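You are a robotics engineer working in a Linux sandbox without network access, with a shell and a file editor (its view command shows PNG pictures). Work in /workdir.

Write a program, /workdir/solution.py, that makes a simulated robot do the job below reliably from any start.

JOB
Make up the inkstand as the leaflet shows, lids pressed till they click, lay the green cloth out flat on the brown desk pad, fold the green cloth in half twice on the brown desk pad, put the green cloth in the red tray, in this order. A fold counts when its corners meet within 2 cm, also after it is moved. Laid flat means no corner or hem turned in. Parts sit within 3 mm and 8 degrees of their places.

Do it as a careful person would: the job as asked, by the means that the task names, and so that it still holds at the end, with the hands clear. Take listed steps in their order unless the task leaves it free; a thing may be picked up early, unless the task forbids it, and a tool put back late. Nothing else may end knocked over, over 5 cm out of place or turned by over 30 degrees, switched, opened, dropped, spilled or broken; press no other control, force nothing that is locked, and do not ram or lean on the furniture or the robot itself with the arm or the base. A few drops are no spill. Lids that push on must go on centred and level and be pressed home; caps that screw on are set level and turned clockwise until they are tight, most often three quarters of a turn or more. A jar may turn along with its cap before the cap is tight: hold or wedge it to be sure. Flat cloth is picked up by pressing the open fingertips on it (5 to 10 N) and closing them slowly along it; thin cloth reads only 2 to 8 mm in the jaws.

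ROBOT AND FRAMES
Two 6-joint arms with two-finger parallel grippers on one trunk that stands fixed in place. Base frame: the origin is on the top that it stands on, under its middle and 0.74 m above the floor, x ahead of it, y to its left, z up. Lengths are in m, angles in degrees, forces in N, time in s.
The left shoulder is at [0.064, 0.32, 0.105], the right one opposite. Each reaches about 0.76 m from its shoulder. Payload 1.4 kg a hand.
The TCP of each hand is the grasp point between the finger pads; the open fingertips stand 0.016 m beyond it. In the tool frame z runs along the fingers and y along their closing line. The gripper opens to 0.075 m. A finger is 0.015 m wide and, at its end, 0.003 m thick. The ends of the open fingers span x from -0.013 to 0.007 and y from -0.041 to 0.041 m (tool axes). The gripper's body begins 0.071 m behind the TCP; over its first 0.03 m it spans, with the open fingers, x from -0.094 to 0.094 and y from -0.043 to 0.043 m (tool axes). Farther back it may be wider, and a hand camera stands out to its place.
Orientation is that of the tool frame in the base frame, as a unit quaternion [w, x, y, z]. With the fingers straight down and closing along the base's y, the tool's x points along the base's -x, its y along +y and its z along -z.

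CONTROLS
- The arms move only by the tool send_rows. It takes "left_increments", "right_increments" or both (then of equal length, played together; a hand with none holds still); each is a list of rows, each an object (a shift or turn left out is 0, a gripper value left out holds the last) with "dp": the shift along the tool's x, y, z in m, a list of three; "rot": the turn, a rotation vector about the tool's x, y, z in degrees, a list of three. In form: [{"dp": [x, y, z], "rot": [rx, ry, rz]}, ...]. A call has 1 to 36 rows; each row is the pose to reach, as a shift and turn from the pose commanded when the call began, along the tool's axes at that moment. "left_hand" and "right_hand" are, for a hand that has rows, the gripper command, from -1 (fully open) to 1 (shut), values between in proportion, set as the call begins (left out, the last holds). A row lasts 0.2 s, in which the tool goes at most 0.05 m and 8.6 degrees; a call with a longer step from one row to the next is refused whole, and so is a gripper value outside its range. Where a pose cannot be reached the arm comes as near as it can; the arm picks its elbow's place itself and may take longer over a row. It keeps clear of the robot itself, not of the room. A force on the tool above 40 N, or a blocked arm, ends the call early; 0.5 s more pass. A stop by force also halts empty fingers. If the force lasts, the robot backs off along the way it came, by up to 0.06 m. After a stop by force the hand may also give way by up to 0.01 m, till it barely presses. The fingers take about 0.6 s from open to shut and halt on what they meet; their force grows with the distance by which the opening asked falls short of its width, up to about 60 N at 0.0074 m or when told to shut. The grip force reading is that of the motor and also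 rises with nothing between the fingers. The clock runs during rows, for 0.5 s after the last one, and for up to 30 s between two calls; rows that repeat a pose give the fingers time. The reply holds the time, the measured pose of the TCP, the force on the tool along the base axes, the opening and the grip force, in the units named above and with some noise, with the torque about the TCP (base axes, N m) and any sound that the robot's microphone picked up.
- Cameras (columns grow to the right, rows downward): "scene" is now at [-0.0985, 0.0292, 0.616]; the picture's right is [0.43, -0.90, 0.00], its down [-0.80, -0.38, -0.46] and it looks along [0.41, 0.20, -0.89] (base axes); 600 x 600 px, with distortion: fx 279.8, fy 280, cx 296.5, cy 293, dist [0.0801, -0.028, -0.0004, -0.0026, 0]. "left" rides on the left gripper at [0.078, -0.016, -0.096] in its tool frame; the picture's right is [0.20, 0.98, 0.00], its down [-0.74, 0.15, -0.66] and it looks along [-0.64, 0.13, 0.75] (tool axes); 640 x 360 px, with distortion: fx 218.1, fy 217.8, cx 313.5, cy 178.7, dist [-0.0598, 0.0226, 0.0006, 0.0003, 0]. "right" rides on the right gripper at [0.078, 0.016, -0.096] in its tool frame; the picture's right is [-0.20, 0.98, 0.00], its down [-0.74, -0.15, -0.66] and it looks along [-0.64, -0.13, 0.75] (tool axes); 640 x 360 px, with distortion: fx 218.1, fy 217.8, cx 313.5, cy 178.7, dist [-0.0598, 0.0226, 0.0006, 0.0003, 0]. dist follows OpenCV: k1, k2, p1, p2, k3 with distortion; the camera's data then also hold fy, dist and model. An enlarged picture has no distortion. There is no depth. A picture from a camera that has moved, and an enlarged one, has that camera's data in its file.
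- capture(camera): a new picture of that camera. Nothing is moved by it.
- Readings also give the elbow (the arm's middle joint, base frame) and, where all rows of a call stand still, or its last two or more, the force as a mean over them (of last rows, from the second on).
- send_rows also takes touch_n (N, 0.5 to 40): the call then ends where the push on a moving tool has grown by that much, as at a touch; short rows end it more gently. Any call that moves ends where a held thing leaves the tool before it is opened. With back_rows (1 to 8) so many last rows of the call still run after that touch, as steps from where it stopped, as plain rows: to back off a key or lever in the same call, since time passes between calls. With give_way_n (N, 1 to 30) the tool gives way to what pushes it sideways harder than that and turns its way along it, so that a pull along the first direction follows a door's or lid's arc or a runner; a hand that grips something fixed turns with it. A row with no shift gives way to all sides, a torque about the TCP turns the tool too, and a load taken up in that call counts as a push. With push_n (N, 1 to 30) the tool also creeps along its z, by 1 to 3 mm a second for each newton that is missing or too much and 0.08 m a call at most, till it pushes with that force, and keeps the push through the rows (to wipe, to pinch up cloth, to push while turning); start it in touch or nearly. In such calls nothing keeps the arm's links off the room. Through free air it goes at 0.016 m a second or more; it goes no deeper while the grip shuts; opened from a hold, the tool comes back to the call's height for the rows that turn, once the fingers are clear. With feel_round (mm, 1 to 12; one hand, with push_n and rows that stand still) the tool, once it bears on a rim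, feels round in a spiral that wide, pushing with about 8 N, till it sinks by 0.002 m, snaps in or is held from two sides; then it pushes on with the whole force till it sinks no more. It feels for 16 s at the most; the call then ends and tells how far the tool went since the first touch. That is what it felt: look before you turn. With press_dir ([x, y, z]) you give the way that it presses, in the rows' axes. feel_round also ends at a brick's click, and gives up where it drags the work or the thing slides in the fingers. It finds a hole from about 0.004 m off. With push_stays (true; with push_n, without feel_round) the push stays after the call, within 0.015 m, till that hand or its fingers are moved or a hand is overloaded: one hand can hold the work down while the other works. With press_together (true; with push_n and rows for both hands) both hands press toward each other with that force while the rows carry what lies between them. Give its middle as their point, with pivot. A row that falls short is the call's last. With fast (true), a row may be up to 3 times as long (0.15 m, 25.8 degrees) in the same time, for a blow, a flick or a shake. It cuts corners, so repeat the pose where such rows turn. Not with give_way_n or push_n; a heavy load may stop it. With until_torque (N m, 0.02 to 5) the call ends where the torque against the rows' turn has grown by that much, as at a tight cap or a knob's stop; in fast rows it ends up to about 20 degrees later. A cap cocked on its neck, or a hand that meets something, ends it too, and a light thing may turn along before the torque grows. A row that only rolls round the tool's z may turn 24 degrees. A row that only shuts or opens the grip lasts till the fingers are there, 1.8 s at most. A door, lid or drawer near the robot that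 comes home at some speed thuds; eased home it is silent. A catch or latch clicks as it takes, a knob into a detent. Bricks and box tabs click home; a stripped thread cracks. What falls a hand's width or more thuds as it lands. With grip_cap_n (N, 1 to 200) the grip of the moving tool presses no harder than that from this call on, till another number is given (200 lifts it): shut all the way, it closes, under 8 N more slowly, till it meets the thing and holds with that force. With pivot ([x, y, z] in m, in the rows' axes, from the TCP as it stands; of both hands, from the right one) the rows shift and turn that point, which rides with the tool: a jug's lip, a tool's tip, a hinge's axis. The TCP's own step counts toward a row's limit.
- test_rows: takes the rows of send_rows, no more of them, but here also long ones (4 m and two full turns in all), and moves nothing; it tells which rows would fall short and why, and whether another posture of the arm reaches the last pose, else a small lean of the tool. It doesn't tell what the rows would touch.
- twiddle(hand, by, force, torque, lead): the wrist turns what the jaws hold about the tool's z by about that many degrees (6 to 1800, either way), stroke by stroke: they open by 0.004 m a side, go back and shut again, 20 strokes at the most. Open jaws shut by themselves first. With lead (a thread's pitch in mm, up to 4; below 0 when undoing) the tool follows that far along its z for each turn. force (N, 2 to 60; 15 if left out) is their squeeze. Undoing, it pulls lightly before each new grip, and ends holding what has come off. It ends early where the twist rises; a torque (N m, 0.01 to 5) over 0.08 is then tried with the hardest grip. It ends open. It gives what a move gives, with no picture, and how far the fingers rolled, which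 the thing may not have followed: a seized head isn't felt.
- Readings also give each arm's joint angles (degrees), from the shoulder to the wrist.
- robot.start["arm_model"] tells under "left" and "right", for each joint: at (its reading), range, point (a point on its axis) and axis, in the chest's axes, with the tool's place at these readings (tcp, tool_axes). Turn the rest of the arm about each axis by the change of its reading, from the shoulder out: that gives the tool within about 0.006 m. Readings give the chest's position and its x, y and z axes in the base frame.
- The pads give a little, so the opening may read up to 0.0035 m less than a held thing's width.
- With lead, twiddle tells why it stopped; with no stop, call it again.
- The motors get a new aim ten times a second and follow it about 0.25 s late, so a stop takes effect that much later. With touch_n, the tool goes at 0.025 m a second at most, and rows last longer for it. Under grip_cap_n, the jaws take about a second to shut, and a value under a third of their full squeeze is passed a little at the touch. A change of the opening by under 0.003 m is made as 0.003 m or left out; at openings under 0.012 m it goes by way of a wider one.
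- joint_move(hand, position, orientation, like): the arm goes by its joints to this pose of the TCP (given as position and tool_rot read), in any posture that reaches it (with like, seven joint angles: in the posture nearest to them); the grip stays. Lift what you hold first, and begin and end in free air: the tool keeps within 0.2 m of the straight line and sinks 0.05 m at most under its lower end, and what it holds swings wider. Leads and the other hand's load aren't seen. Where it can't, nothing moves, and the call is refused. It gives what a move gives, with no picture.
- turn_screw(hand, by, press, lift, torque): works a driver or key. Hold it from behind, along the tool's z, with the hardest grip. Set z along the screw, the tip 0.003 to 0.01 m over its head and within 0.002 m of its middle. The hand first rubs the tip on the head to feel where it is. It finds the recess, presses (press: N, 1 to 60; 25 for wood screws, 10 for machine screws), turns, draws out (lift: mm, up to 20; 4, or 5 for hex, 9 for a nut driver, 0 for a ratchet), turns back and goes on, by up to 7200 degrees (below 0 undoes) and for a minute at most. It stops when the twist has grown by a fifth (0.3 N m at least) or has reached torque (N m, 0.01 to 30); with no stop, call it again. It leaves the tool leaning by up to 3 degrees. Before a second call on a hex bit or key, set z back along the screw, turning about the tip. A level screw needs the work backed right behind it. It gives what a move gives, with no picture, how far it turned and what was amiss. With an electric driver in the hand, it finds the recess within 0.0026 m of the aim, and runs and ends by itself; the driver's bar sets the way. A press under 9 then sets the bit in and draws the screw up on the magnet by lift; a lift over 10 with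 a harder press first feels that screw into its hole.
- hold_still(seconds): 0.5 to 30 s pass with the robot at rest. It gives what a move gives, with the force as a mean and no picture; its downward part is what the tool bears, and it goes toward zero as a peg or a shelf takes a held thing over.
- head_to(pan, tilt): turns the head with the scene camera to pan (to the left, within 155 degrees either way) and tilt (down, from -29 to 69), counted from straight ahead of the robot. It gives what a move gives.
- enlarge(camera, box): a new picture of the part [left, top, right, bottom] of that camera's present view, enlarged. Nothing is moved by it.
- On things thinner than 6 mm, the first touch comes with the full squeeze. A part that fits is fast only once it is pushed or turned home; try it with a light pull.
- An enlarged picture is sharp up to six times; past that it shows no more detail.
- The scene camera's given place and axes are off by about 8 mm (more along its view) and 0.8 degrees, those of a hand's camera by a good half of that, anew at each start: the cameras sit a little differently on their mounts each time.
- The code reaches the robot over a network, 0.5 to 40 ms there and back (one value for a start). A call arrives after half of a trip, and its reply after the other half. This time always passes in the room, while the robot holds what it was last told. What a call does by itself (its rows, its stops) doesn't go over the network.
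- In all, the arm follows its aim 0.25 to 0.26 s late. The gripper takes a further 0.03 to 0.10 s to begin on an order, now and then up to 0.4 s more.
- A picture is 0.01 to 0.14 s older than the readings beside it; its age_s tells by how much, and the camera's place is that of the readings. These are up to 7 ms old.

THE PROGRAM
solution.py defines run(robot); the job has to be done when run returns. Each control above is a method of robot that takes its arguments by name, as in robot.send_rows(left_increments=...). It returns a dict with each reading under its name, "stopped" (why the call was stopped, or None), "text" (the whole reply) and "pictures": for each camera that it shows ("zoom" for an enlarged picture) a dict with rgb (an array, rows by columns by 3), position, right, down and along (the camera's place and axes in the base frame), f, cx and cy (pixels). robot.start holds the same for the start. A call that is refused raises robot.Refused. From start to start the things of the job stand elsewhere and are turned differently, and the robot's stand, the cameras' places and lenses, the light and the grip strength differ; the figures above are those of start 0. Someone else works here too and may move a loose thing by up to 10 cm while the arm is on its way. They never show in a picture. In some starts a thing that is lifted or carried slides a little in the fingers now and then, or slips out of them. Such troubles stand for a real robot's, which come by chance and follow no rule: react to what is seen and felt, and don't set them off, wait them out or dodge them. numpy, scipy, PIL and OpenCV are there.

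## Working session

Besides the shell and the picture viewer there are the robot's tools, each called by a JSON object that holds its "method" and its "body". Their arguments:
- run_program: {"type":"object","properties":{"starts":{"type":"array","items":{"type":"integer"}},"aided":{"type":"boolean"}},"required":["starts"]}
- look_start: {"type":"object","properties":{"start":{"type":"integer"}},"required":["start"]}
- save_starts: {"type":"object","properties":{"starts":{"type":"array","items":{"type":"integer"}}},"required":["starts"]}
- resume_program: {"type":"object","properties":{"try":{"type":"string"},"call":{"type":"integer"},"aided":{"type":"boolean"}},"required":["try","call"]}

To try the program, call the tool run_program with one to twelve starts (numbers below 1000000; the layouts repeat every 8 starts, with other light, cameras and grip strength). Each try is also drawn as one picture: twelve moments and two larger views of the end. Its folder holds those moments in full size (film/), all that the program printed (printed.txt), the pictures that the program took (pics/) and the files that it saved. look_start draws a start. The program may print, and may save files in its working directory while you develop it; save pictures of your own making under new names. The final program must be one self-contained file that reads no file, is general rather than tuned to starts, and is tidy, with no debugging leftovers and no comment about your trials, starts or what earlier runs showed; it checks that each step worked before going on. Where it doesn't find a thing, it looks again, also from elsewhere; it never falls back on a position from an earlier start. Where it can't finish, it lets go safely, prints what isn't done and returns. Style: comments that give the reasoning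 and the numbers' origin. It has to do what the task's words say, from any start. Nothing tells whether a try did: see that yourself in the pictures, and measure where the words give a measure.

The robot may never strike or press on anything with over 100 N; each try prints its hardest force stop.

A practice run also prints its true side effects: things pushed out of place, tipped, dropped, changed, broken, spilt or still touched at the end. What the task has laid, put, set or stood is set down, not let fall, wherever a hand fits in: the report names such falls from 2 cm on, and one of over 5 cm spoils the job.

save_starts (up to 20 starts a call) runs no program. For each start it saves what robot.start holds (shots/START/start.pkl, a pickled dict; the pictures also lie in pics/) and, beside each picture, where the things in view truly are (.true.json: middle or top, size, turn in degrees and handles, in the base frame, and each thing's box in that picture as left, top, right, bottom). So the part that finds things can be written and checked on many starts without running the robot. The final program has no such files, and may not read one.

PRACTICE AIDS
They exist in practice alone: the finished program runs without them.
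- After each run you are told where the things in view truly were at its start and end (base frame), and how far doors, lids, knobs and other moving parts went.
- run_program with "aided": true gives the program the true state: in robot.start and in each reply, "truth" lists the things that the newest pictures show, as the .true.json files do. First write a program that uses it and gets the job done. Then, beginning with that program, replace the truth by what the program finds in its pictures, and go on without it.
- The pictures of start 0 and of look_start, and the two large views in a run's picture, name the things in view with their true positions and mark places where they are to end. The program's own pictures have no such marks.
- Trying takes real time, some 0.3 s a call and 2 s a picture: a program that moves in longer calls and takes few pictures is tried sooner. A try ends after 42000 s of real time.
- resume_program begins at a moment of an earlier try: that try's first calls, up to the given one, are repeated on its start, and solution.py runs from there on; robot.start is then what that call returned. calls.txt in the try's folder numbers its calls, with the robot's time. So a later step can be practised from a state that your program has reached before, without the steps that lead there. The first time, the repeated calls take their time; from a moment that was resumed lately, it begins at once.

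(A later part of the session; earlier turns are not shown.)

```bash
cd /workdir && python3 -c "
import json,pickle
for s in range(16):
    t=json.load(open(f'shots/{s}/pics/000_scene.true.json'))
    d=pickle.load(open(f'shots/{s}/start.pkl','rb'))
    print('=====',s,d['left_position'],d['right_position'],d['head pan, tilt'],d['pictures']['scene']['position'],d['pictures']['scene']['f'],d['pictures']['left']['f'], d['chest position'])
    if s<9:
      for x in sorted(t['things'],key=lambda x:x['name']):
        print('  ',{k:v for k,v in x.items() if k not in('box','tilt')})
"
python3 -c "
from PIL import Image
import pickle
W=Image.new('RGB',(2400,1200))
for s in range(8):
    d=pickle.load(open(f'/workdir/shots/{s}/start.pkl','rb'))
    W.paste(Image.fromarray(d['pictures']['scene']['rgb']),((s%4)*600,(s//4)*600))
W.save('/workdir/pics/all.png')
"
```

```text
===== 0 [0.0865, 0.6423, 0.1318] [0.3989, -0.2978, 0.131] [25.5, 62.9] [-0.0985  0.0292  0.616 ] 279.8 218.1 [0.0001, 0.0001, 0.1051]
   {'name': 'brown desk pad', 'top': [0.2, 0.215, 0.0], 'size': [0.42, 0.42], 'yaw': 90.0}
   {'name': 'desk pen', 'centre': [0.355, 0.474, 0.066], 'size': [0.012, 0.012, 0.122], 'yaw': 92.0, 'foot_top_z': [0.005, 0.127]}
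   {'name': 'desk pen', 'centre': [0.283, 0.471, 0.066], 'size': [0.012, 0.012, 0.122], 'yaw': 92.0, 'foot_top_z': [0.005, 0.127]}
   {'name': 'green cloth', 'centre': [0.185, 0.217, 0.025], 'corners': [[0.128, 0.3, 0.001], [0.128, 0.157, 0.008], [0.276, 0.157, 0.006], [0.256, 0.236, 0.001]], 'top_z': 0.092, 'own_corners': [[0.276, 0.157, 0.006], [0.256, 0.236, 0.001], [0.128, 0.3, 0.001], [0.152, 0.144, 0.001]], 'lies_open': 0.18}
   {'name': 'inkstand base', 'centre': [0.11, 0.538, 0.015], 'size': [0.236, 0.08, 0.03], 'yaw': 94.0, 'foot_top_z': [0.0, 0.03]}
   {'name': 'inkstand leaflet', 'centre': [-0.139, 0.569, 0.133], 'size': [0.42, 0.193, 0.265], 'yaw': 78.0, 'foot_top_z': [0.0, 0.265]}
   {'name': 'inkstand parts tray', 'centre': [0.316, 0.558, 0.019], 'size': [0.23, 0.19, 0.037], 'yaw': 92.0, 'foot_top_z': [0.0, 0.037]}
   {'name': 'inkwell', 'centre': [0.278, 0.631, 0.027], 'size': [0.038, 0.038, 0.043], 'yaw': 97.0, 'foot_top_z': [0.005, 0.048]}
   {'name': 'inkwell', 'centre': [0.35, 0.634, 0.027], 'size': [0.038, 0.038, 0.043], 'yaw': 88.0, 'foot_top_z': [0.005, 0.048]}
   {'name': 'inkwell lid', 'centre': [0.351, 0.574, 0.015], 'size': [0.028, 0.028, 0.019], 'yaw': 92.0, 'foot_top_z': [0.005, 0.024]}
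   {'name': 'inkwell lid', 'centre': [0.279, 0.571, 0.015], 'size': [0.028, 0.028, 0.019], 'yaw': 92.0, 'foot_top_z': [0.005, 0.024]}
   {'name': 'pen socket', 'centre': [0.375, 0.525, 0.022], 'size': [0.02, 0.02, 0.034], 'yaw': 92.0, 'foot_top_z': [0.005, 0.039]}
   {'name': 'pen socket', 'centre': [0.259, 0.522, 0.022], 'size': [0.02, 0.02, 0.034], 'yaw': 92.0, 'foot_top_z': [0.005, 0.039]}
   {'name': 'red tray', 'centre': [0.235, -0.137, 0.011], 'size': [0.24, 0.24, 0.022], 'yaw': 90.0, 'foot_top_z': [0.0, 0.022]}
   {'name': 'red tray inside', 'top': [0.235, -0.137, 0.005], 'size': [0.226, 0.226], 'yaw': 90.0}
   {'name': 'sand shaker', 'centre': [0.317, 0.524, 0.028], 'size': [0.024, 0.024, 0.045], 'yaw': 92.0, 'foot_top_z': [0.005, 0.05]}
===== 1 [0.0866, 0.6426, 0.132] [0.399, -0.2981, 0.1306] [22.7, 59.4] [-0.093   0.0281  0.6202] 284.8 218.1 [-0.0, 0.0, 0.1049]
   {'name': 'brown desk pad', 'top': [0.2, 0.215, 0.0], 'size': [0.42, 0.42], 'yaw': 90.0}
   {'name': 'desk pen', 'centre': [0.346, 0.465, 0.066], 'size': [0.012, 0.012, 0.122], 'yaw': 83.0, 'foot_top_z': [0.005, 0.127]}
   {'name': 'desk pen', 'centre': [0.273, 0.477, 0.066], 'size': [0.012, 0.012, 0.122], 'yaw': 82.0, 'foot_top_z': [0.004, 0.127]}
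   {'name': 'green cloth', 'centre': [0.185, 0.217, 0.025], 'corners': [[0.128, 0.3, 0.001], [0.128, 0.157, 0.008], [0.276, 0.157, 0.006], [0.256, 0.236, 0.001]], 'top_z': 0.092, 'own_corners': [[0.276, 0.157, 0.006], [0.256, 0.236, 0.001], [0.128, 0.3, 0.001], [0.152, 0.144, 0.001]], 'lies_open': 0.18}
   {'name': 'inkstand base', 'centre': [0.113, 0.559, 0.015], 'size': [0.236, 0.08, 0.03], 'yaw': 86.0, 'foot_top_z': [0.0, 0.03]}
   {'name': 'inkstand leaflet', 'centre': [-0.153, 0.447, 0.133], 'size': [0.42, 0.193, 0.265], 'yaw': 82.0, 'foot_top_z': [0.0, 0.265]}
   {'name': 'inkstand parts tray', 'centre': [0.321, 0.554, 0.019], 'size': [0.23, 0.19, 0.037], 'yaw': 83.0, 'foot_top_z': [0.0, 0.037]}
   {'name': 'inkwell', 'centre': [0.294, 0.633, 0.027], 'size': [0.038, 0.038, 0.043], 'yaw': 88.0, 'foot_top_z': [0.005, 0.048]}
   {'name': 'inkwell', 'centre': [0.366, 0.624, 0.027], 'size': [0.038, 0.038, 0.043], 'yaw': 79.0, 'foot_top_z': [0.005, 0.048]}
   {'name': 'inkwell lid', 'centre': [0.358, 0.564, 0.015], 'size': [0.028, 0.028, 0.019], 'yaw': 83.0, 'foot_top_z': [0.005, 0.024]}
   {'name': 'inkwell lid', 'centre': [0.287, 0.573, 0.015], 'size': [0.028, 0.028, 0.019], 'yaw': 83.0, 'foot_top_z': [0.005, 0.024]}
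   {'name': 'pen socket', 'centre': [0.374, 0.513, 0.022], 'size': [0.02, 0.02, 0.034], 'yaw': 83.0, 'foot_top_z': [0.005, 0.039]}
   {'name': 'pen socket', 'centre': [0.26, 0.527, 0.022], 'size': [0.02, 0.02, 0.034], 'yaw': 83.0, 'foot_top_z': [0.005, 0.039]}
   {'name': 'red tray', 'centre': [0.264, -0.156, 0.011], 'size': [0.24, 0.24, 0.022], 'yaw': 95.0, 'foot_top_z': [0.0, 0.022]}
   {'name': 'red tray inside', 'top': [0.264, -0.156, 0.005], 'size': [0.226, 0.226], 'yaw': 95.0}
   {'name': 'sand shaker', 'centre': [0.317, 0.52, 0.028], 'size': [0.024, 0.024, 0.045], 'yaw': 83.0, 'foot_top_z': [0.005, 0.05]}
===== 2 [0.0862, 0.6423, 0.1299] [0.398, -0.2982, 0.1308] [25.3, 62.6] [-0.0982  0.0292  0.6163] 282.4 218.1 [0.0, -0.0001, 0.105]
   {'name': 'brown desk pad', 'top': [0.2, 0.215, 0.0], 'size': [0.42, 0.42], 'yaw': 90.0}
   {'name': 'desk pen', 'centre': [0.344, 0.465, 0.066], 'size': [0.012, 0.012, 0.122], 'yaw': 92.0, 'foot_top_z': [0.005, 0.127]}
   {'name': 'desk pen', 'centre': [0.272, 0.463, 0.066], 'size': [0.012, 0.012, 0.122], 'yaw': 92.0, 'foot_top_z': [0.005, 0.127]}
   {'name': 'green cloth', 'centre': [0.185, 0.217, 0.025], 'corners': [[0.128, 0.3, 0.001], [0.128, 0.157, 0.008], [0.276, 0.157, 0.006], [0.256, 0.236, 0.001]], 'top_z': 0.092, 'own_corners': [[0.276, 0.157, 0.006], [0.256, 0.236, 0.001], [0.128, 0.3, 0.001], [0.152, 0.144, 0.001]], 'lies_open': 0.18}
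   {'name': 'inkstand base', 'centre': [0.108, 0.549, 0.015], 'size': [0.236, 0.08, 0.03], 'yaw': 91.0, 'foot_top_z': [0.0, 0.03]}
   {'name': 'inkstand leaflet', 'centre': [-0.145, 0.495, 0.133], 'size': [0.42, 0.193, 0.265], 'yaw': 89.0, 'foot_top_z': [0.0, 0.265]}
   {'name': 'inkstand parts tray', 'centre': [0.306, 0.549, 0.019], 'size': [0.23, 0.19, 0.037], 'yaw': 92.0, 'foot_top_z': [0.0, 0.037]}
   {'name': 'inkwell', 'centre': [0.267, 0.623, 0.027], 'size': [0.038, 0.038, 0.043], 'yaw': 97.0, 'foot_top_z': [0.005, 0.048]}
   {'name': 'inkwell', 'centre': [0.339, 0.625, 0.027], 'size': [0.038, 0.038, 0.043], 'yaw': 88.0, 'foot_top_z': [0.005, 0.048]}
   {'name': 'inkwell lid', 'centre': [0.341, 0.565, 0.015], 'size': [0.028, 0.028, 0.019], 'yaw': 92.0, 'foot_top_z': [0.005, 0.024]}
   {'name': 'inkwell lid', 'centre': [0.269, 0.563, 0.015], 'size': [0.028, 0.028, 0.019], 'yaw': 92.0, 'foot_top_z': [0.005, 0.024]}
   {'name': 'pen socket', 'centre': [0.364, 0.516, 0.022], 'size': [0.02, 0.02, 0.034], 'yaw': 92.0, 'foot_top_z': [0.005, 0.039]}
   {'name': 'pen socket', 'centre': [0.249, 0.513, 0.022], 'size': [0.02, 0.02, 0.034], 'yaw': 92.0, 'foot_top_z': [0.005, 0.039]}
   {'name': 'red tray', 'centre': [0.275, -0.128, 0.011], 'size': [0.24, 0.24, 0.022], 'yaw': 69.0, 'foot_top_z': [0.0, 0.022]}
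   {'name': 'red tray inside', 'top': [0.275, -0.128, 0.005], 'size': [0.226, 0.226], 'yaw': 69.0}
   {'name': 'sand shaker', 'centre': [0.307, 0.515, 0.028], 'size': [0.024, 0.024, 0.045], 'yaw': 92.0, 'foot_top_z': [0.005, 0.05]}
===== 3 [0.1437, 0.5575, 0.1351] [0.3983, -0.2978, 0.1335] [27.4, 58.4] [-0.0943  0.0339  0.6215] 264.4 218.1 [0.0003, 0.0001, 0.105]
   {'name': 'brown desk pad', 'top': [0.2, 0.215, 0.0], 'size': [0.42, 0.42], 'yaw': 90.0}
   {'name': 'desk pen', 'centre': [0.344, 0.481, 0.066], 'size': [0.012, 0.012, 0.122], 'yaw': 87.0, 'foot_top_z': [0.005, 0.127]}
   {'name': 'desk pen', 'centre': [0.272, 0.485, 0.066], 'size': [0.012, 0.012, 0.122], 'yaw': 87.0, 'foot_top_z': [0.005, 0.127]}
   {'name': 'green cloth', 'centre': [0.185, 0.217, 0.025], 'corners': [[0.128, 0.3, 0.001], [0.128, 0.157, 0.008], [0.276, 0.157, 0.006], [0.256, 0.236, 0.001]], 'top_z': 0.092, 'own_corners': [[0.276, 0.157, 0.006], [0.256, 0.236, 0.001], [0.128, 0.3, 0.001], [0.152, 0.144, 0.001]], 'lies_open': 0.18}
   {'name': 'inkstand base', 'centre': [0.092, 0.551, 0.015], 'size': [0.236, 0.08, 0.03], 'yaw': 105.0, 'foot_top_z': [0.0, 0.03]}
   {'name': 'inkstand leaflet', 'centre': [-0.14, 0.514, 0.133], 'size': [0.42, 0.193, 0.265], 'yaw': 88.0, 'foot_top_z': [0.0, 0.265]}
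   {'name': 'inkstand parts tray', 'centre': [0.313, 0.568, 0.019], 'size': [0.23, 0.19, 0.037], 'yaw': 87.0, 'foot_top_z': [0.0, 0.037]}
   {'name': 'inkwell', 'centre': [0.281, 0.644, 0.027], 'size': [0.038, 0.038, 0.043], 'yaw': 92.0, 'foot_top_z': [0.005, 0.048]}
   {'name': 'inkwell', 'centre': [0.353, 0.64, 0.027], 'size': [0.038, 0.038, 0.043], 'yaw': 83.0, 'foot_top_z': [0.005, 0.048]}
   {'name': 'inkwell lid', 'centre': [0.349, 0.581, 0.015], 'size': [0.028, 0.028, 0.019], 'yaw': 87.0, 'foot_top_z': [0.005, 0.024]}
   {'name': 'inkwell lid', 'centre': [0.278, 0.584, 0.015], 'size': [0.028, 0.028, 0.019], 'yaw': 87.0, 'foot_top_z': [0.005, 0.024]}
   {'name': 'pen socket', 'centre': [0.368, 0.53, 0.022], 'size': [0.02, 0.02, 0.034], 'yaw': 87.0, 'foot_top_z': [0.005, 0.039]}
   {'name': 'pen socket', 'centre': [0.253, 0.537, 0.022], 'size': [0.02, 0.02, 0.034], 'yaw': 87.0, 'foot_top_z': [0.005, 0.039]}
   {'name': 'red tray', 'centre': [0.245, -0.132, 0.011], 'size': [0.24, 0.24, 0.022], 'yaw': 84.0, 'foot_top_z': [0.0, 0.022]}
   {'name': 'red tray inside', 'top': [0.245, -0.132, 0.005], 'size': [0.226, 0.226], 'yaw': 84.0}
   {'name': 'sand shaker', 'centre': [0.311, 0.534, 0.028], 'size': [0.024, 0.024, 0.045], 'yaw': 87.0, 'foot_top_z': [0.005, 0.05]}
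===== 4 [0.0864, 0.6419, 0.1319] [0.3976, -0.2975, 0.1306] [23.2, 66.4] [-0.1019  0.0249  0.612 ] 257.0 218.1 [0.0001, -0.0, 0.105]
   {'name': 'brown desk pad', 'top': [0.2, 0.215, 0.0], 'size': [0.42, 0.42], 'yaw': 90.0}
   {'name': 'desk pen', 'centre': [0.336, 0.45, 0.066], 'size': [0.012, 0.012, 0.122], 'yaw': 90.0, 'foot_top_z': [0.005, 0.127]}
   {'name': 'desk pen', 'centre': [0.264, 0.45, 0.066], 'size': [0.012, 0.012, 0.122], 'yaw': 90.0, 'foot_top_z': [0.005, 0.127]}
   {'name': 'green cloth', 'centre': [0.185, 0.217, 0.025], 'corners': [[0.128, 0.3, 0.001], [0.128, 0.157, 0.008], [0.276, 0.157, 0.006], [0.256, 0.236, 0.001]], 'top_z': 0.092, 'own_corners': [[0.276, 0.157, 0.006], [0.256, 0.236, 0.001], [0.128, 0.3, 0.001], [0.152, 0.144, 0.001]], 'lies_open': 0.18}
   {'name': 'inkstand base', 'centre': [0.097, 0.565, 0.015], 'size': [0.236, 0.08, 0.03], 'yaw': 79.0, 'foot_top_z': [0.0, 0.03]}
   {'name': 'inkstand leaflet', 'centre': [-0.144, 0.504, 0.133], 'size': [0.42, 0.193, 0.265], 'yaw': 88.0, 'foot_top_z': [0.0, 0.265]}
   {'name': 'inkstand parts tray', 'centre': [0.3, 0.535, 0.019], 'size': [0.23, 0.19, 0.037], 'yaw': 90.0, 'foot_top_z': [0.0, 0.037]}
   {'name': 'inkwell', 'centre': [0.264, 0.61, 0.027], 'size': [0.038, 0.038, 0.043], 'yaw': 95.0, 'foot_top_z': [0.005, 0.048]}
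   {'name': 'inkwell', 'centre': [0.336, 0.61, 0.027], 'size': [0.038, 0.038, 0.043], 'yaw': 86.0, 'foot_top_z': [0.005, 0.048]}
   {'name': 'inkwell lid', 'centre': [0.336, 0.55, 0.015], 'size': [0.028, 0.028, 0.019], 'yaw': 90.0, 'foot_top_z': [0.005, 0.024]}
   {'name': 'inkwell lid', 'centre': [0.264, 0.55, 0.015], 'size': [0.028, 0.028, 0.019], 'yaw': 90.0, 'foot_top_z': [0.005, 0.024]}
   {'name': 'pen socket', 'centre': [0.358, 0.501, 0.022], 'size': [0.02, 0.02, 0.034], 'yaw': 90.0, 'foot_top_z': [0.005, 0.039]}
   {'name': 'pen socket', 'centre': [0.242, 0.501, 0.022], 'size': [0.02, 0.02, 0.034], 'yaw': 90.0, 'foot_top_z': [0.005, 0.039]}
   {'name': 'red tray', 'centre': [0.287, -0.12, 0.011], 'size': [0.24, 0.24, 0.022], 'yaw': 97.0, 'foot_top_z': [0.0, 0.022]}
   {'name': 'red tray inside', 'top': [0.287, -0.12, 0.005], 'size': [0.226, 0.226], 'yaw': 97.0}
   {'name': 'sand shaker', 'centre': [0.3, 0.501, 0.028], 'size': [0.024, 0.024, 0.045], 'yaw': 90.0, 'foot_top_z': [0.005, 0.05]}
===== 5 [0.1597, 0.5395, 0.1334] [0.3984, -0.2982, 0.1309] [24.4, 65.9] [-0.1018  0.0265  0.6125] 272.4 218.1 [0.0001, 0.0002, 0.105]
   {'name': 'brown desk pad', 'top': [0.2, 0.215, 0.0], 'size': [0.42, 0.42], 'yaw': 90.0}
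   {'name': 'desk pen', 'centre': [0.336, 0.45, 0.066], 'size': [0.012, 0.012, 0.122], 'yaw': 90.0, 'foot_top_z': [0.005, 0.127]}
   {'name': 'desk pen', 'centre': [0.264, 0.45, 0.066], 'size': [0.012, 0.012, 0.122], 'yaw': 90.0, 'foot_top_z': [0.005, 0.127]}
   {'name': 'green cloth', 'centre': [0.185, 0.217, 0.025], 'corners': [[0.128, 0.3, 0.001], [0.128, 0.157, 0.008], [0.276, 0.157, 0.006], [0.256, 0.236, 0.001]], 'top_z': 0.092, 'own_corners': [[0.276, 0.157, 0.006], [0.256, 0.236, 0.001], [0.128, 0.3, 0.001], [0.152, 0.144, 0.001]], 'lies_open': 0.18}
   {'name': 'inkstand base', 'centre': [0.112, 0.537, 0.015], 'size': [0.236, 0.08, 0.03], 'yaw': 93.0, 'foot_top_z': [0.0, 0.03]}
   {'name': 'inkstand leaflet', 'centre': [-0.114, 0.584, 0.133], 'size': [0.42, 0.193, 0.265], 'yaw': 88.0, 'foot_top_z': [0.0, 0.265]}
   {'name': 'inkstand parts tray', 'centre': [0.3, 0.535, 0.019], 'size': [0.23, 0.19, 0.037], 'yaw': 90.0, 'foot_top_z': [0.0, 0.037]}
   {'name': 'inkwell', 'centre': [0.264, 0.61, 0.027], 'size': [0.038, 0.038, 0.043], 'yaw': 95.0, 'foot_top_z': [0.005, 0.048]}
   {'name': 'inkwell', 'centre': [0.336, 0.61, 0.027], 'size': [0.038, 0.038, 0.043], 'yaw': 86.0, 'foot_top_z': [0.005, 0.048]}
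   {'name': 'inkwell lid', 'centre': [0.336, 0.55, 0.015], 'size': [0.028, 0.028, 0.019], 'yaw': 90.0, 'foot_top_z': [0.005, 0.024]}
   {'name': 'inkwell lid', 'centre': [0.264, 0.55, 0.015], 'size': [0.028, 0.028, 0.019], 'yaw': 90.0, 'foot_top_z': [0.005, 0.024]}
   {'name': 'pen socket', 'centre': [0.358, 0.501, 0.022], 'size': [0.02, 0.02, 0.034], 'yaw': 90.0, 'foot_top_z': [0.005, 0.039]}
   {'name': 'pen socket', 'centre': [0.242, 0.501, 0.022], 'size': [0.02, 0.02, 0.034], 'yaw': 90.0, 'foot_top_z': [0.005, 0.039]}
   {'name': 'red tray', 'centre': [0.273, -0.152, 0.011], 'size': [0.24, 0.24, 0.022], 'yaw': 83.0, 'foot_top_z': [0.0, 0.022]}
   {'name': 'red tray inside', 'top': [0.273, -0.152, 0.005], 'size': [0.226, 0.226], 'yaw': 83.0}
   {'name': 'sand shaker', 'centre': [0.3, 0.501, 0.028], 'size': [0.024, 0.024, 0.045], 'yaw': 90.0, 'foot_top_z': [0.005, 0.05]}
===== 6 [0.1869, 0.6257, 0.1159] [0.3978, -0.2981, 0.1314] [20.9, 58.9] [-0.0915  0.0262  0.6209] 260.6 218.1 [0.0, -0.0002, 0.1051]
   {'name': 'brown desk pad', 'top': [0.2, 0.215, 0.0], 'size': [0.42, 0.42], 'yaw': 90.0}
   {'name': 'desk pen', 'centre': [0.348, 0.461, 0.066], 'size': [0.012, 0.012, 0.122], 'yaw': 88.0, 'foot_top_z': [0.005, 0.127]}
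   {'name': 'desk pen', 'centre': [0.276, 0.463, 0.066], 'size': [0.012, 0.012, 0.122], 'yaw': 88.0, 'foot_top_z': [0.005, 0.127]}
   {'name': 'green cloth', 'centre': [0.185, 0.217, 0.025], 'corners': [[0.128, 0.3, 0.001], [0.128, 0.157, 0.008], [0.276, 0.157, 0.006], [0.256, 0.236, 0.001]], 'top_z': 0.092, 'own_corners': [[0.276, 0.157, 0.006], [0.256, 0.236, 0.001], [0.128, 0.3, 0.001], [0.152, 0.144, 0.001]], 'lies_open': 0.18}
   {'name': 'inkstand base', 'centre': [0.123, 0.567, 0.015], 'size': [0.236, 0.08, 0.03], 'yaw': 90.0, 'foot_top_z': [0.0, 0.03]}
   {'name': 'inkstand leaflet', 'centre': [-0.158, 0.525, 0.133], 'size': [0.42, 0.193, 0.265], 'yaw': 80.0, 'foot_top_z': [0.0, 0.265]}
   {'name': 'inkstand parts tray', 'centre': [0.315, 0.547, 0.019], 'size': [0.23, 0.19, 0.037], 'yaw': 88.0, 'foot_top_z': [0.0, 0.037]}
   {'name': 'inkwell', 'centre': [0.281, 0.623, 0.027], 'size': [0.038, 0.038, 0.043], 'yaw': 93.0, 'foot_top_z': [0.005, 0.048]}
   {'name': 'inkwell', 'centre': [0.353, 0.621, 0.027], 'size': [0.038, 0.038, 0.043], 'yaw': 84.0, 'foot_top_z': [0.005, 0.048]}
   {'name': 'inkwell lid', 'centre': [0.351, 0.561, 0.015], 'size': [0.028, 0.028, 0.019], 'yaw': 88.0, 'foot_top_z': [0.005, 0.024]}
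   {'name': 'inkwell lid', 'centre': [0.279, 0.563, 0.015], 'size': [0.028, 0.028, 0.019], 'yaw': 88.0, 'foot_top_z': [0.005, 0.024]}
   {'name': 'pen socket', 'centre': [0.371, 0.512, 0.022], 'size': [0.02, 0.02, 0.034], 'yaw': 88.0, 'foot_top_z': [0.005, 0.039]}
   {'name': 'pen socket', 'centre': [0.256, 0.515, 0.022], 'size': [0.02, 0.02, 0.034], 'yaw': 88.0, 'foot_top_z': [0.005, 0.039]}
   {'name': 'red tray', 'centre': [0.269, -0.143, 0.011], 'size': [0.24, 0.24, 0.022], 'yaw': 74.0, 'foot_top_z': [0.0, 0.022]}
   {'name': 'red tray inside', 'top': [0.269, -0.143, 0.005], 'size': [0.226, 0.226], 'yaw': 74.0}
   {'name': 'sand shaker', 'centre': [0.314, 0.513, 0.028], 'size': [0.024, 0.024, 0.045], 'yaw': 88.0, 'foot_top_z': [0.005, 0.05]}
===== 7 [0.087, 0.6422, 0.1256] [0.3991, -0.2978, 0.1259] [24.3, 62.9] [-0.098   0.0279  0.6159] 291.3 218.1 [0.0001, -0.0001, 0.105]
   {'name': 'brown desk pad', 'top': [0.2, 0.215, 0.0], 'size': [0.42, 0.42], 'yaw': 90.0}
   {'name': 'desk pen', 'centre': [0.336, 0.45, 0.066], 'size': [0.012, 0.012, 0.122], 'yaw': 90.0, 'foot_top_z': [0.005, 0.127]}
   {'name': 'desk pen', 'centre': [0.264, 0.45, 0.066], 'size': [0.012, 0.012, 0.122], 'yaw': 90.0, 'foot_top_z': [0.005, 0.127]}
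   {'name': 'green cloth', 'centre': [0.185, 0.217, 0.025], 'corners': [[0.128, 0.3, 0.001], [0.128, 0.157, 0.008], [0.276, 0.157, 0.006], [0.256, 0.236, 0.001]], 'top_z': 0.092, 'own_corners': [[0.276, 0.157, 0.006], [0.256, 0.236, 0.001], [0.128, 0.3, 0.001], [0.152, 0.144, 0.001]], 'lies_open': 0.18}
   {'name': 'inkstand base', 'centre': [0.102, 0.561, 0.015], 'size': [0.236, 0.08, 0.03], 'yaw': 79.0, 'foot_top_z': [0.0, 0.03]}
   {'name': 'inkstand leaflet', 'centre': [-0.151, 0.446, 0.133], 'size': [0.42, 0.193, 0.265], 'yaw': 94.0, 'foot_top_z': [0.0, 0.265]}
   {'name': 'inkstand parts tray', 'centre': [0.3, 0.535, 0.019], 'size': [0.23, 0.19, 0.037], 'yaw': 90.0, 'foot_top_z': [0.0, 0.037]}
   {'name': 'inkwell', 'centre': [0.264, 0.61, 0.027], 'size': [0.038, 0.038, 0.043], 'yaw': 95.0, 'foot_top_z': [0.005, 0.048]}
   {'name': 'inkwell', 'centre': [0.336, 0.61, 0.027], 'size': [0.038, 0.038, 0.043], 'yaw': 86.0, 'foot_top_z': [0.005, 0.048]}
   {'name': 'inkwell lid', 'centre': [0.336, 0.55, 0.015], 'size': [0.028, 0.028, 0.019], 'yaw': 90.0, 'foot_top_z': [0.005, 0.024]}
   {'name': 'inkwell lid', 'centre': [0.264, 0.55, 0.015], 'size': [0.028, 0.028, 0.019], 'yaw': 90.0, 'foot_top_z': [0.005, 0.024]}
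   {'name': 'pen socket', 'centre': [0.358, 0.501, 0.022], 'size': [0.02, 0.02, 0.034], 'yaw': 90.0, 'foot_top_z': [0.005, 0.039]}
   {'name': 'pen socket', 'centre': [0.242, 0.501, 0.022], 'size': [0.02, 0.02, 0.034], 'yaw': 90.0, 'foot_top_z': [0.005, 0.039]}
   {'name': 'red tray', 'centre': [0.303, -0.144, 0.011], 'size': [0.24, 0.24, 0.022], 'yaw': 93.0, 'foot_top_z': [0.0, 0.022]}
   {'name': 'red tray inside', 'top': [0.303, -0.144, 0.005], 'size': [0.226, 0.226], 'yaw': 93.0}
   {'name': 'sand shaker', 'centre': [0.3, 0.501, 0.028], 'size': [0.024, 0.024, 0.045], 'yaw': 90.0, 'foot_top_z': [0.005, 0.05]}
===== 8 [0.087, 0.6425, 0.1315] [0.3991, -0.2979, 0.1308] [25.5, 60.8] [-0.096   0.0305  0.6186] 274.5 218.1 [0.0, -0.0, 0.1051]
   {'name': 'brown desk pad', 'top': [0.2, 0.215, 0.0], 'size': [0.42, 0.42], 'yaw': 90.0}
   {'name': 'desk pen', 'centre': [0.355, 0.474, 0.066], 'size': [0.012, 0.012, 0.122], 'yaw': 92.0, 'foot_top_z': [0.005, 0.127]}
   {'name': 'desk pen', 'centre': [0.283, 0.471, 0.066], 'size': [0.012, 0.012, 0.122], 'yaw': 92.0, 'foot_top_z': [0.005, 0.127]}
   {'name': 'green cloth', 'centre': [0.185, 0.217, 0.025], 'corners': [[0.128, 0.3, 0.001], [0.128, 0.157, 0.008], [0.276, 0.157, 0.006], [0.256, 0.236, 0.001]], 'top_z': 0.092, 'own_corners': [[0.276, 0.157, 0.006], [0.256, 0.236, 0.001], [0.128, 0.3, 0.001], [0.152, 0.144, 0.001]], 'lies_open': 0.18}
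   {'name': 'inkstand base', 'centre': [0.11, 0.538, 0.015], 'size': [0.236, 0.08, 0.03], 'yaw': 94.0, 'foot_top_z': [0.0, 0.03]}
   {'name': 'inkstand leaflet', 'centre': [-0.139, 0.569, 0.133], 'size': [0.42, 0.193, 0.265], 'yaw': 78.0, 'foot_top_z': [0.0, 0.265]}
   {'name': 'inkstand parts tray', 'centre': [0.316, 0.558, 0.019], 'size': [0.23, 0.19, 0.037], 'yaw': 92.0, 'foot_top_z': [0.0, 0.037]}
   {'name': 'inkwell', 'centre': [0.278, 0.631, 0.027], 'size': [0.038, 0.038, 0.043], 'yaw': 97.0, 'foot_top_z': [0.005, 0.048]}
   {'name': 'inkwell', 'centre': [0.35, 0.634, 0.027], 'size': [0.038, 0.038, 0.043], 'yaw': 88.0, 'foot_top_z': [0.005, 0.048]}
   {'name': 'inkwell lid', 'centre': [0.351, 0.574, 0.015], 'size': [0.028, 0.028, 0.019], 'yaw': 92.0, 'foot_top_z': [0.005, 0.024]}
   {'name': 'inkwell lid', 'centre': [0.279, 0.571, 0.015], 'size': [0.028, 0.028, 0.019], 'yaw': 92.0, 'foot_top_z': [0.005, 0.024]}
   {'name': 'pen socket', 'centre': [0.375, 0.525, 0.022], 'size': [0.02, 0.02, 0.034], 'yaw': 92.0, 'foot_top_z': [0.005, 0.039]}
   {'name': 'pen socket', 'centre': [0.259, 0.522, 0.022], 'size': [0.02, 0.02, 0.034], 'yaw': 92.0, 'foot_top_z': [0.005, 0.039]}
   {'name': 'red tray', 'centre': [0.235, -0.137, 0.011], 'size': [0.24, 0.24, 0.022], 'yaw': 90.0, 'foot_top_z': [0.0, 0.022]}
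   {'name': 'red tray inside', 'top': [0.235, -0.137, 0.005], 'size': [0.226, 0.226], 'yaw': 90.0}
   {'name': 'sand shaker', 'centre': [0.317, 0.524, 0.028], 'size': [0.024, 0.024, 0.045], 'yaw': 92.0, 'foot_top_z': [0.005, 0.05]}
===== 9 [0.087, 0.6421, 0.1318] [0.3987, -0.298, 0.1306] [26.6, 64.9] [-0.1017  0.0292  0.6136] 253.7 218.1 [0.0, -0.0001, 0.1051]
===== 10 [0.0862, 0.6423, 0.13] [0.398, -0.2982, 0.1307] [23.4, 62.1] [-0.0967  0.0274  0.6169] 295.7 218.1 [-0.0001, -0.0001, 0.1052]
===== 11 [0.1447, 0.5571, 0.1343] [0.3983, -0.2977, 0.1334] [27.2, 62.4] [-0.0959  0.033   0.6103] 259.9 218.1 [-0.0, -0.0, 0.105]
===== 12 [0.0866, 0.6422, 0.132] [0.398, -0.2975, 0.1307] [24.1, 64.4] [-0.0998  0.0269  0.6141] 249.7 218.1 [0.0, 0.0002, 0.105]
===== 13 [0.1591, 0.5395, 0.1335] [0.3983, -0.2982, 0.1306] [22.8, 65.2] [-0.1003  0.0251  0.6132] 301.8 218.1 [0.0002, 0.0, 0.105]
===== 14 [0.1877, 0.6247, 0.1166] [0.3978, -0.298, 0.1314] [19.6, 61.7] [-0.0945  0.0234  0.6174] 282.3 218.1 [0.0002, 0.0001, 0.1051]
===== 15 [0.0864, 0.6426, 0.1259] [0.399, -0.2978, 0.126] [23.6, 59.7] [-0.0939  0.0289  0.6198] 283.0 218.1 [-0.0, -0.0001, 0.1049]
```

View /workdir/pics/all.png

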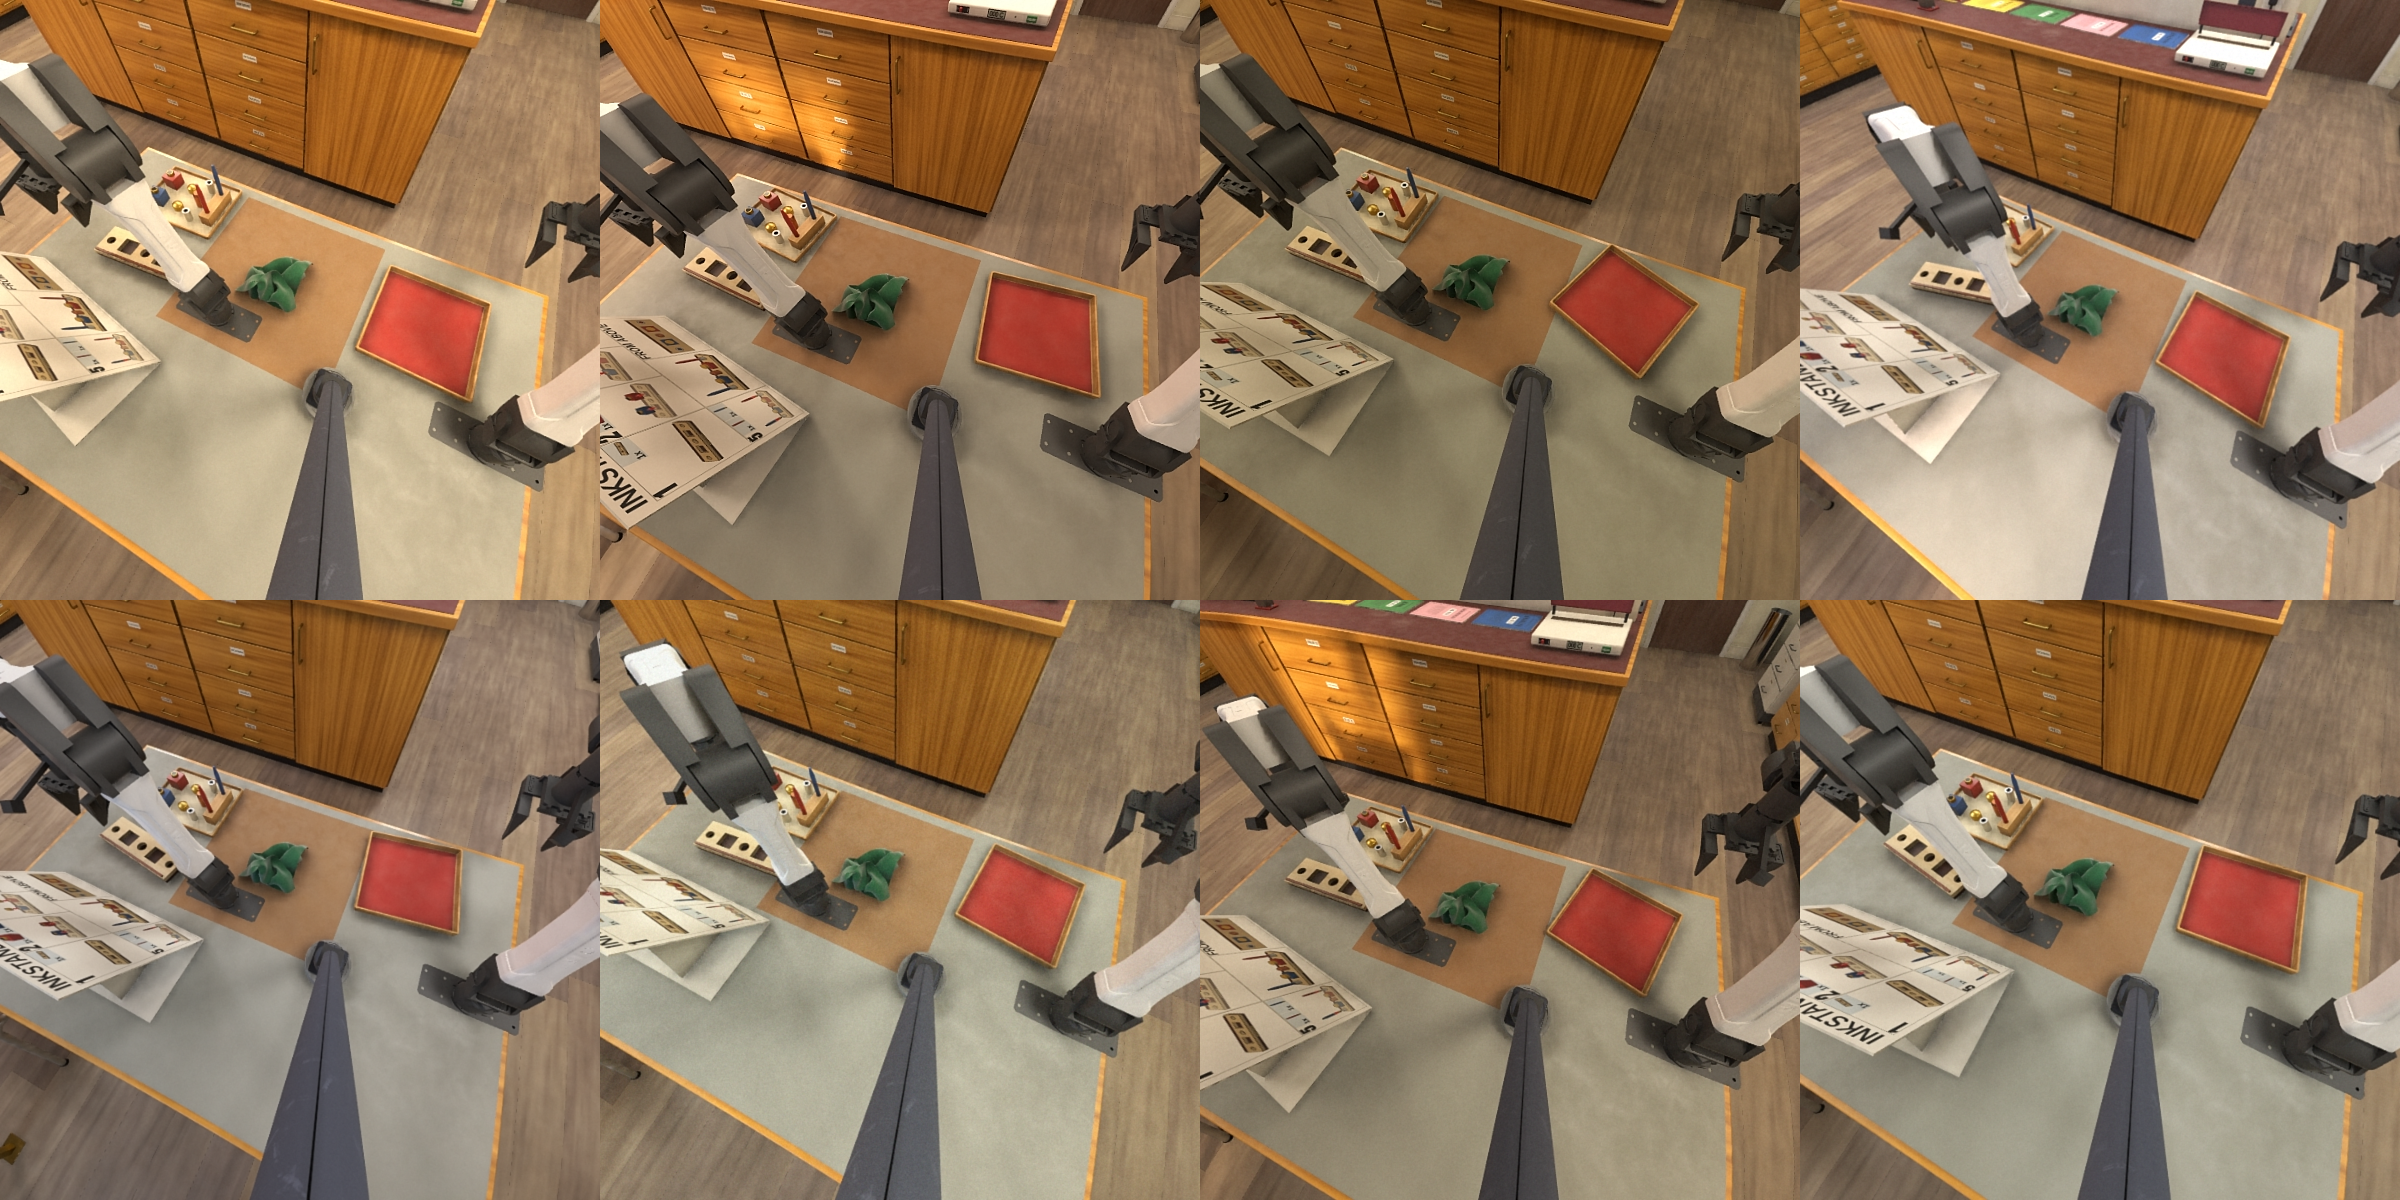

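```bash
cd /workdir && cat > solution.py <<'EOF'
import numpy as np, time
def run(robot):
    print([m for m in dir(robot) if not m.startswith('_')])
    r = robot.enlarge(camera="scene", box=[140,150,250,260])
    print(r['text']); print({k:v for k,v in r['pictures']['zoom'].items() if k!='rgb'}, r['pictures']['zoom']['rgb'].shape)
    r = robot.enlarge(camera="scene", box=[220,230,330,340])
    r = robot.enlarge(camera="scene", box=[80,200,190,310])
    r = robot.enlarge(camera="left", box=[0,0,330,180])
    print(r['text']); print({k:v for k,v in r['pictures']['zoom'].items() if k!='rgb'}, r['pictures']['zoom']['rgb'].shape)
    r = robot.head_to(pan=92, tilt=42)
    print(r['text'], r['pictures'].keys())
    r = robot.enlarge(camera="scene", box=[170,170,430,430])
    r = robot.head_to(pan=92, tilt=42)
EOF
```

```text
(no output)
```

{"method": "run_program", "body": {"starts": [0,1], "aided": true}}

```text
start 0: the program ran to its end; ended at 3 s after 7 calls; force stops 0; side effects: none; picture: runs/003_start0/film.png
truly, at the start (base frame, m): inkstand base middle [0.11, 0.538, 0.015], turned 94.0 degrees; inkwell middle [0.278, 0.631, 0.027], turned 97.0 degrees; pen socket middle [0.375, 0.525, 0.022], turned 92.0 degrees; desk pen middle [0.355, 0.474, 0.066], turned 92.0 degrees; inkwell middle [0.35, 0.634, 0.027], turned 88.0 degrees; pen socket middle [0.259, 0.522, 0.022], turned 92.0 degrees; desk pen middle [0.283, 0.471, 0.066], turned 92.0 degrees; sand shaker middle [0.317, 0.524, 0.028], turned 92.0 degrees; inkwell lid middle [0.351, 0.574, 0.015], turned 92.0 degrees; inkwell lid middle [0.279, 0.571, 0.015], turned 92.0 degrees; green cloth middle [0.185, 0.217, 0.025], its own corners [[0.276, 0.157, 0.006], [0.256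, 0.236, 0.001], [0.128, 0.3, 0.001], [0.152, 0.144, 0.001]], 18% lying open; brown desk pad top [0.2, 0.215, 0.0], turned 90.0 degrees; red tray inside top [0.235, -0.137, 0.005], turned 90.0 degrees; inkstand leaflet middle [-0.139, 0.569, 0.133], turned 78.0 degrees; red tray middle [0.235, -0.137, 0.011], turned 90.0 degrees; inkstand parts tray middle [0.316, 0.558, 0.019], turned 92.0 degrees
truly, at the end (base frame, m): inkstand base middle [0.11, 0.538, 0.015], turned 94.0 degrees; inkwell middle [0.278, 0.631, 0.027], turned 97.0 degrees; pen socket middle [0.375, 0.525, 0.022], turned 92.0 degrees; desk pen middle [0.355, 0.474, 0.066], turned 92.0 degrees; inkwell middle [0.35, 0.634, 0.027], turned 88.0 degrees; pen socket middle [0.259, 0.522, 0.022], turned 92.0 degrees; desk pen middle [0.283, 0.471, 0.066], turned 92.0 degrees; sand shaker middle [0.317, 0.524, 0.028], turned 92.0 degrees; inkwell lid middle [0.351, 0.574, 0.015], turned 92.0 degrees; green cloth middle [0.185, 0.217, 0.025], its own corners [[0.276, 0.157, 0.006], [0.256, 0.236, 0.001], [0.128, 0.3, 0.001], [0.152, 0.144, 0.001]], 18% lying open; brown desk pad top [0.2, 0.215, 0.0], turned 90.0 degrees; inkstand leaflet middle [-0.139, 0.569, 0.133], turned 78.0 degrees; red tray middle [0.235, -0.137, 0.011], turned 90.0 degrees; inkstand parts tray middle [0.316, 0.558, 0.019], turned 92.0 degrees
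['Refused', 'start']
5.57 times; it has an f, cx and cy of its own
{'position': array([-0.0985,  0.0292,  0.616 ]), 'right': array([ 0.4298, -0.9029,  0.    ]), 'down': array([-0.8035, -0.3824, -0.4563]), 'along': array([ 0.412 ,  0.1961, -0.8898]), 'f': 1557.4, 'cx': 850.3, 'cy': 778.7, 'age_s': 0.03} (600, 600, 3)
1.89 times; it has an f, cx and cy of its own
{'position': array([0.0081, 0.6258, 0.2281]), 'right': array([-0.2059,  0.9786,  0.0083]), 'down': array([0.7397, 0.1501, 0.656 ]), 'along': array([ 0.6407,  0.1412, -0.7548]), 'f': 412.5, 'cx': 607.7, 'cy': 354.5, 'age_s': 0.021} (358, 640, 3)
t: 1.9
left_position: [0.0864, 0.6423, 0.1318]
left_tool_rot: [-0.001, -0.001, 1.0, 0.004]
left_ft_force: [-0.5, 0.0, -1.1]
left_wrist_torque: [0.01, 0.01, -0.02]
left_width: 0.0751
left_finger_force: 0.1
left_joint angles: [-78.3, 16.8, 0.0, 83.8, 79.1, 90.2, -78.1]
left_elbow: [0.0801, 0.3939, 0.3582]
right_position: [0.3989, -0.2976, 0.131]
right_tool_rot: [0.003, 0.0, 1.0, 0.002]
right_ft_force: [-0.6, -0.8, -0.4]
right_wrist_torque: [0.01, 0.02, -0.04]
right_width: 0.0751
right_finger_force: 0.1
right_joint angles: [0.3, 24.9, 0.0, 72.8, 82.1, 89.8, 0.3]
right_elbow: [0.1909, -0.299, 0.3451]
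chest position: [0.0001, 0.0001, 0.1051]
chest axes: [[1.0, 0.0, 0.0], [0.0, 1.0, 0.0], [0.0, 0.0, 1.0]]
head pan, tilt: [92.0, 42.1] dict_keys([])

start 1: the program ran to its end; ended at 3 s after 7 calls; force stops 0; side effects: none; picture: runs/003_start1/film.png
truly, at the start (base frame, m): inkstand base middle [0.113, 0.559, 0.015], turned 86.0 degrees; inkwell middle [0.294, 0.633, 0.027], turned 88.0 degrees; pen socket middle [0.374, 0.513, 0.022], turned 83.0 degrees; desk pen middle [0.346, 0.465, 0.066], turned 83.0 degrees; inkwell middle [0.366, 0.624, 0.027], turned 79.0 degrees; pen socket middle [0.26, 0.527, 0.022], turned 83.0 degrees; desk pen middle [0.273, 0.477, 0.066], turned 82.0 degrees; sand shaker middle [0.317, 0.52, 0.028], turned 83.0 degrees; inkwell lid middle [0.358, 0.564, 0.015], turned 83.0 degrees; inkwell lid middle [0.287, 0.573, 0.015], turned 83.0 degrees; green cloth middle [0.185, 0.217, 0.025], its own corners [[0.276, 0.157, 0.006], [0.256, 0.236, 0.001], [0.128, 0.3, 0.001], [0.152, 0.144, 0.001]], 18% lying open; brown desk pad top [0.2, 0.215, 0.0], turned 90.0 degrees; red tray inside top [0.264, -0.156, 0.005], turned 95.0 degrees; red tray middle [0.264, -0.156, 0.011], turned 95.0 degrees; inkstand parts tray middle [0.321, 0.554, 0.019], turned 83.0 degrees; inkstand leaflet middle [-0.153, 0.447, 0.133], turned 82.0 degrees
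truly, at the end (base frame, m): inkstand base middle [0.113, 0.559, 0.015], turned 86.0 degrees; inkwell middle [0.294, 0.633, 0.027], turned 88.0 degrees; pen socket middle [0.374, 0.513, 0.022], turned 83.0 degrees; desk pen middle [0.346, 0.465, 0.066], turned 83.0 degrees; inkwell middle [0.366, 0.624, 0.027], turned 79.0 degrees; desk pen middle [0.273, 0.477, 0.066], turned 82.0 degrees; sand shaker middle [0.317, 0.52, 0.028], turned 83.0 degrees; inkwell lid middle [0.358, 0.564, 0.015], turned 83.0 degrees; inkwell lid middle [0.287, 0.573, 0.015], turned 83.0 degrees; green cloth middle [0.185, 0.217, 0.025], its own corners [[0.276, 0.157, 0.006], [0.256, 0.236, 0.001], [0.128, 0.3, 0.001], [0.152, 0.144, 0.001]], 18% lying open; brown desk pad top [0.2, 0.215, 0.0], turned 90.0 degrees; red tray middle [0.264, -0.156, 0.011], turned 95.0 degrees; inkstand parts tray middle [0.321, 0.554, 0.019], turned 83.0 degrees; inkstand leaflet middle [-0.153, 0.447, 0.133], turned 82.0 degrees
['Refused', 'start']
5.57 times; it has an f, cx and cy of its own
{'position': array([-0.093 ,  0.0281,  0.6202]), 'right': array([ 0.3866, -0.9223,  0.    ]), 'down': array([-0.794 , -0.3328, -0.5087]), 'along': array([ 0.4692,  0.1967, -0.8609]), 'f': 1586.0, 'cx': 850.8, 'cy': 779.2, 'age_s': 0.037} (600, 600, 3)
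1.89 times; it has an f, cx and cy of its own
{'position': array([0.0079, 0.6259, 0.2282]), 'right': array([-0.2052,  0.9787,  0.0073]), 'down': array([0.7406, 0.1503, 0.655 ]), 'along': array([ 0.64  ,  0.1398, -0.7556]), 'f': 412.5, 'cx': 607.7, 'cy': 354.5, 'age_s': 0.027} (358, 640, 3)
t: 1.9
left_position: [0.0865, 0.6426, 0.132]
left_tool_rot: [-0.001, -0.002, 1.0, 0.003]
left_ft_force: [-0.4, -0.1, -0.3]
left_wrist_torque: [-0.02, 0.0, 0.0]
left_width: 0.0749
left_finger_force: 0.1
left_joint angles: [-78.3, 16.8, 0.0, 83.7, 79.1, 90.2, -78.1]
left_elbow: [0.08, 0.3941, 0.358]
right_position: [0.399, -0.298, 0.1307]
right_tool_rot: [0.002, 0.002, 1.0, 0.002]
right_ft_force: [-0.1, 0.4, -0.4]
right_wrist_torque: [0.04, 0.02, 0.0]
right_width: 0.0749
right_finger_force: 0.0
right_joint angles: [0.2, 24.9, 0.0, 72.8, 82.1, 89.8, 0.4]
right_elbow: [0.1911, -0.2992, 0.3439]
chest position: [-0.0, 0.0, 0.1049]
chest axes: [[1.0, 0.0, 0.0], [0.0, 1.0, 0.0], [0.0, 0.0, 1.0]]
head pan, tilt: [91.9, 42.0] dict_keys([])
```

```bash
cd /workdir; ls -R runs/003_start0; cat runs/003_start0/calls.txt; mkdir -p tools; cat > tools/mont.py <<'EOF'
import sys
from PIL import Image, ImageDraw
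# usage: mont.py out cols scale files...
out,cols,scale=sys.argv[1],int(sys.argv[2]),float(sys.argv[3])
ims=[Image.open(f).convert('RGB') for f in sys.argv[4:]]
ims=[i.resize((int(i.width*scale),int(i.height*scale)),Image.LANCZOS) for i in ims]
w=max(i.width for i in ims);h=max(i.height for i in ims)
rows=(len(ims)+cols-1)//cols
W=Image.new('RGB',(w*cols,h*rows))
for k,i in enumerate(ims):
    ImageDraw.Draw(i).text((3,3),sys.argv[4+k].split('/')[-1],fill=(255,0,255))
    W.paste(i,((k%cols)*w,(k//cols)*h))
W.save(out)
EOF
python3 tools/mont.py pics/m.png 3 1 $(ls runs/003_start0/pics/*zoom*.png) $(ls runs/003_start1/pics/*zoom*.png | tail -1)
```

```text
runs/003_start0:
calls.txt
film
film.png
pics
printed.txt
solution.py

runs/003_start0/film:
00_0s.png
01_0s.png
02_0s.png
03_0s.png
04_0s.png
05_0s.png
06_3s.png
07_3s.png
08_3s.png
09_3s.png
10_3s.png
11_3s.png

runs/003_start0/pics:
000_left.json
000_left.png
000_right.json
000_right.png
000_scene.json
000_scene.png
001_zoom.json
001_zoom.png
002_zoom.json
002_zoom.png
003_zoom.json
003_zoom.png
004_zoom.json
004_zoom.png
006_zoom.json
006_zoom.png
1 0.0 s enlarge
2 0.0 s enlarge
3 0.1 s enlarge
4 0.1 s enlarge
5 1.9 s head_to
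6 1.9 s enlarge
7 2.9 s head_to
```

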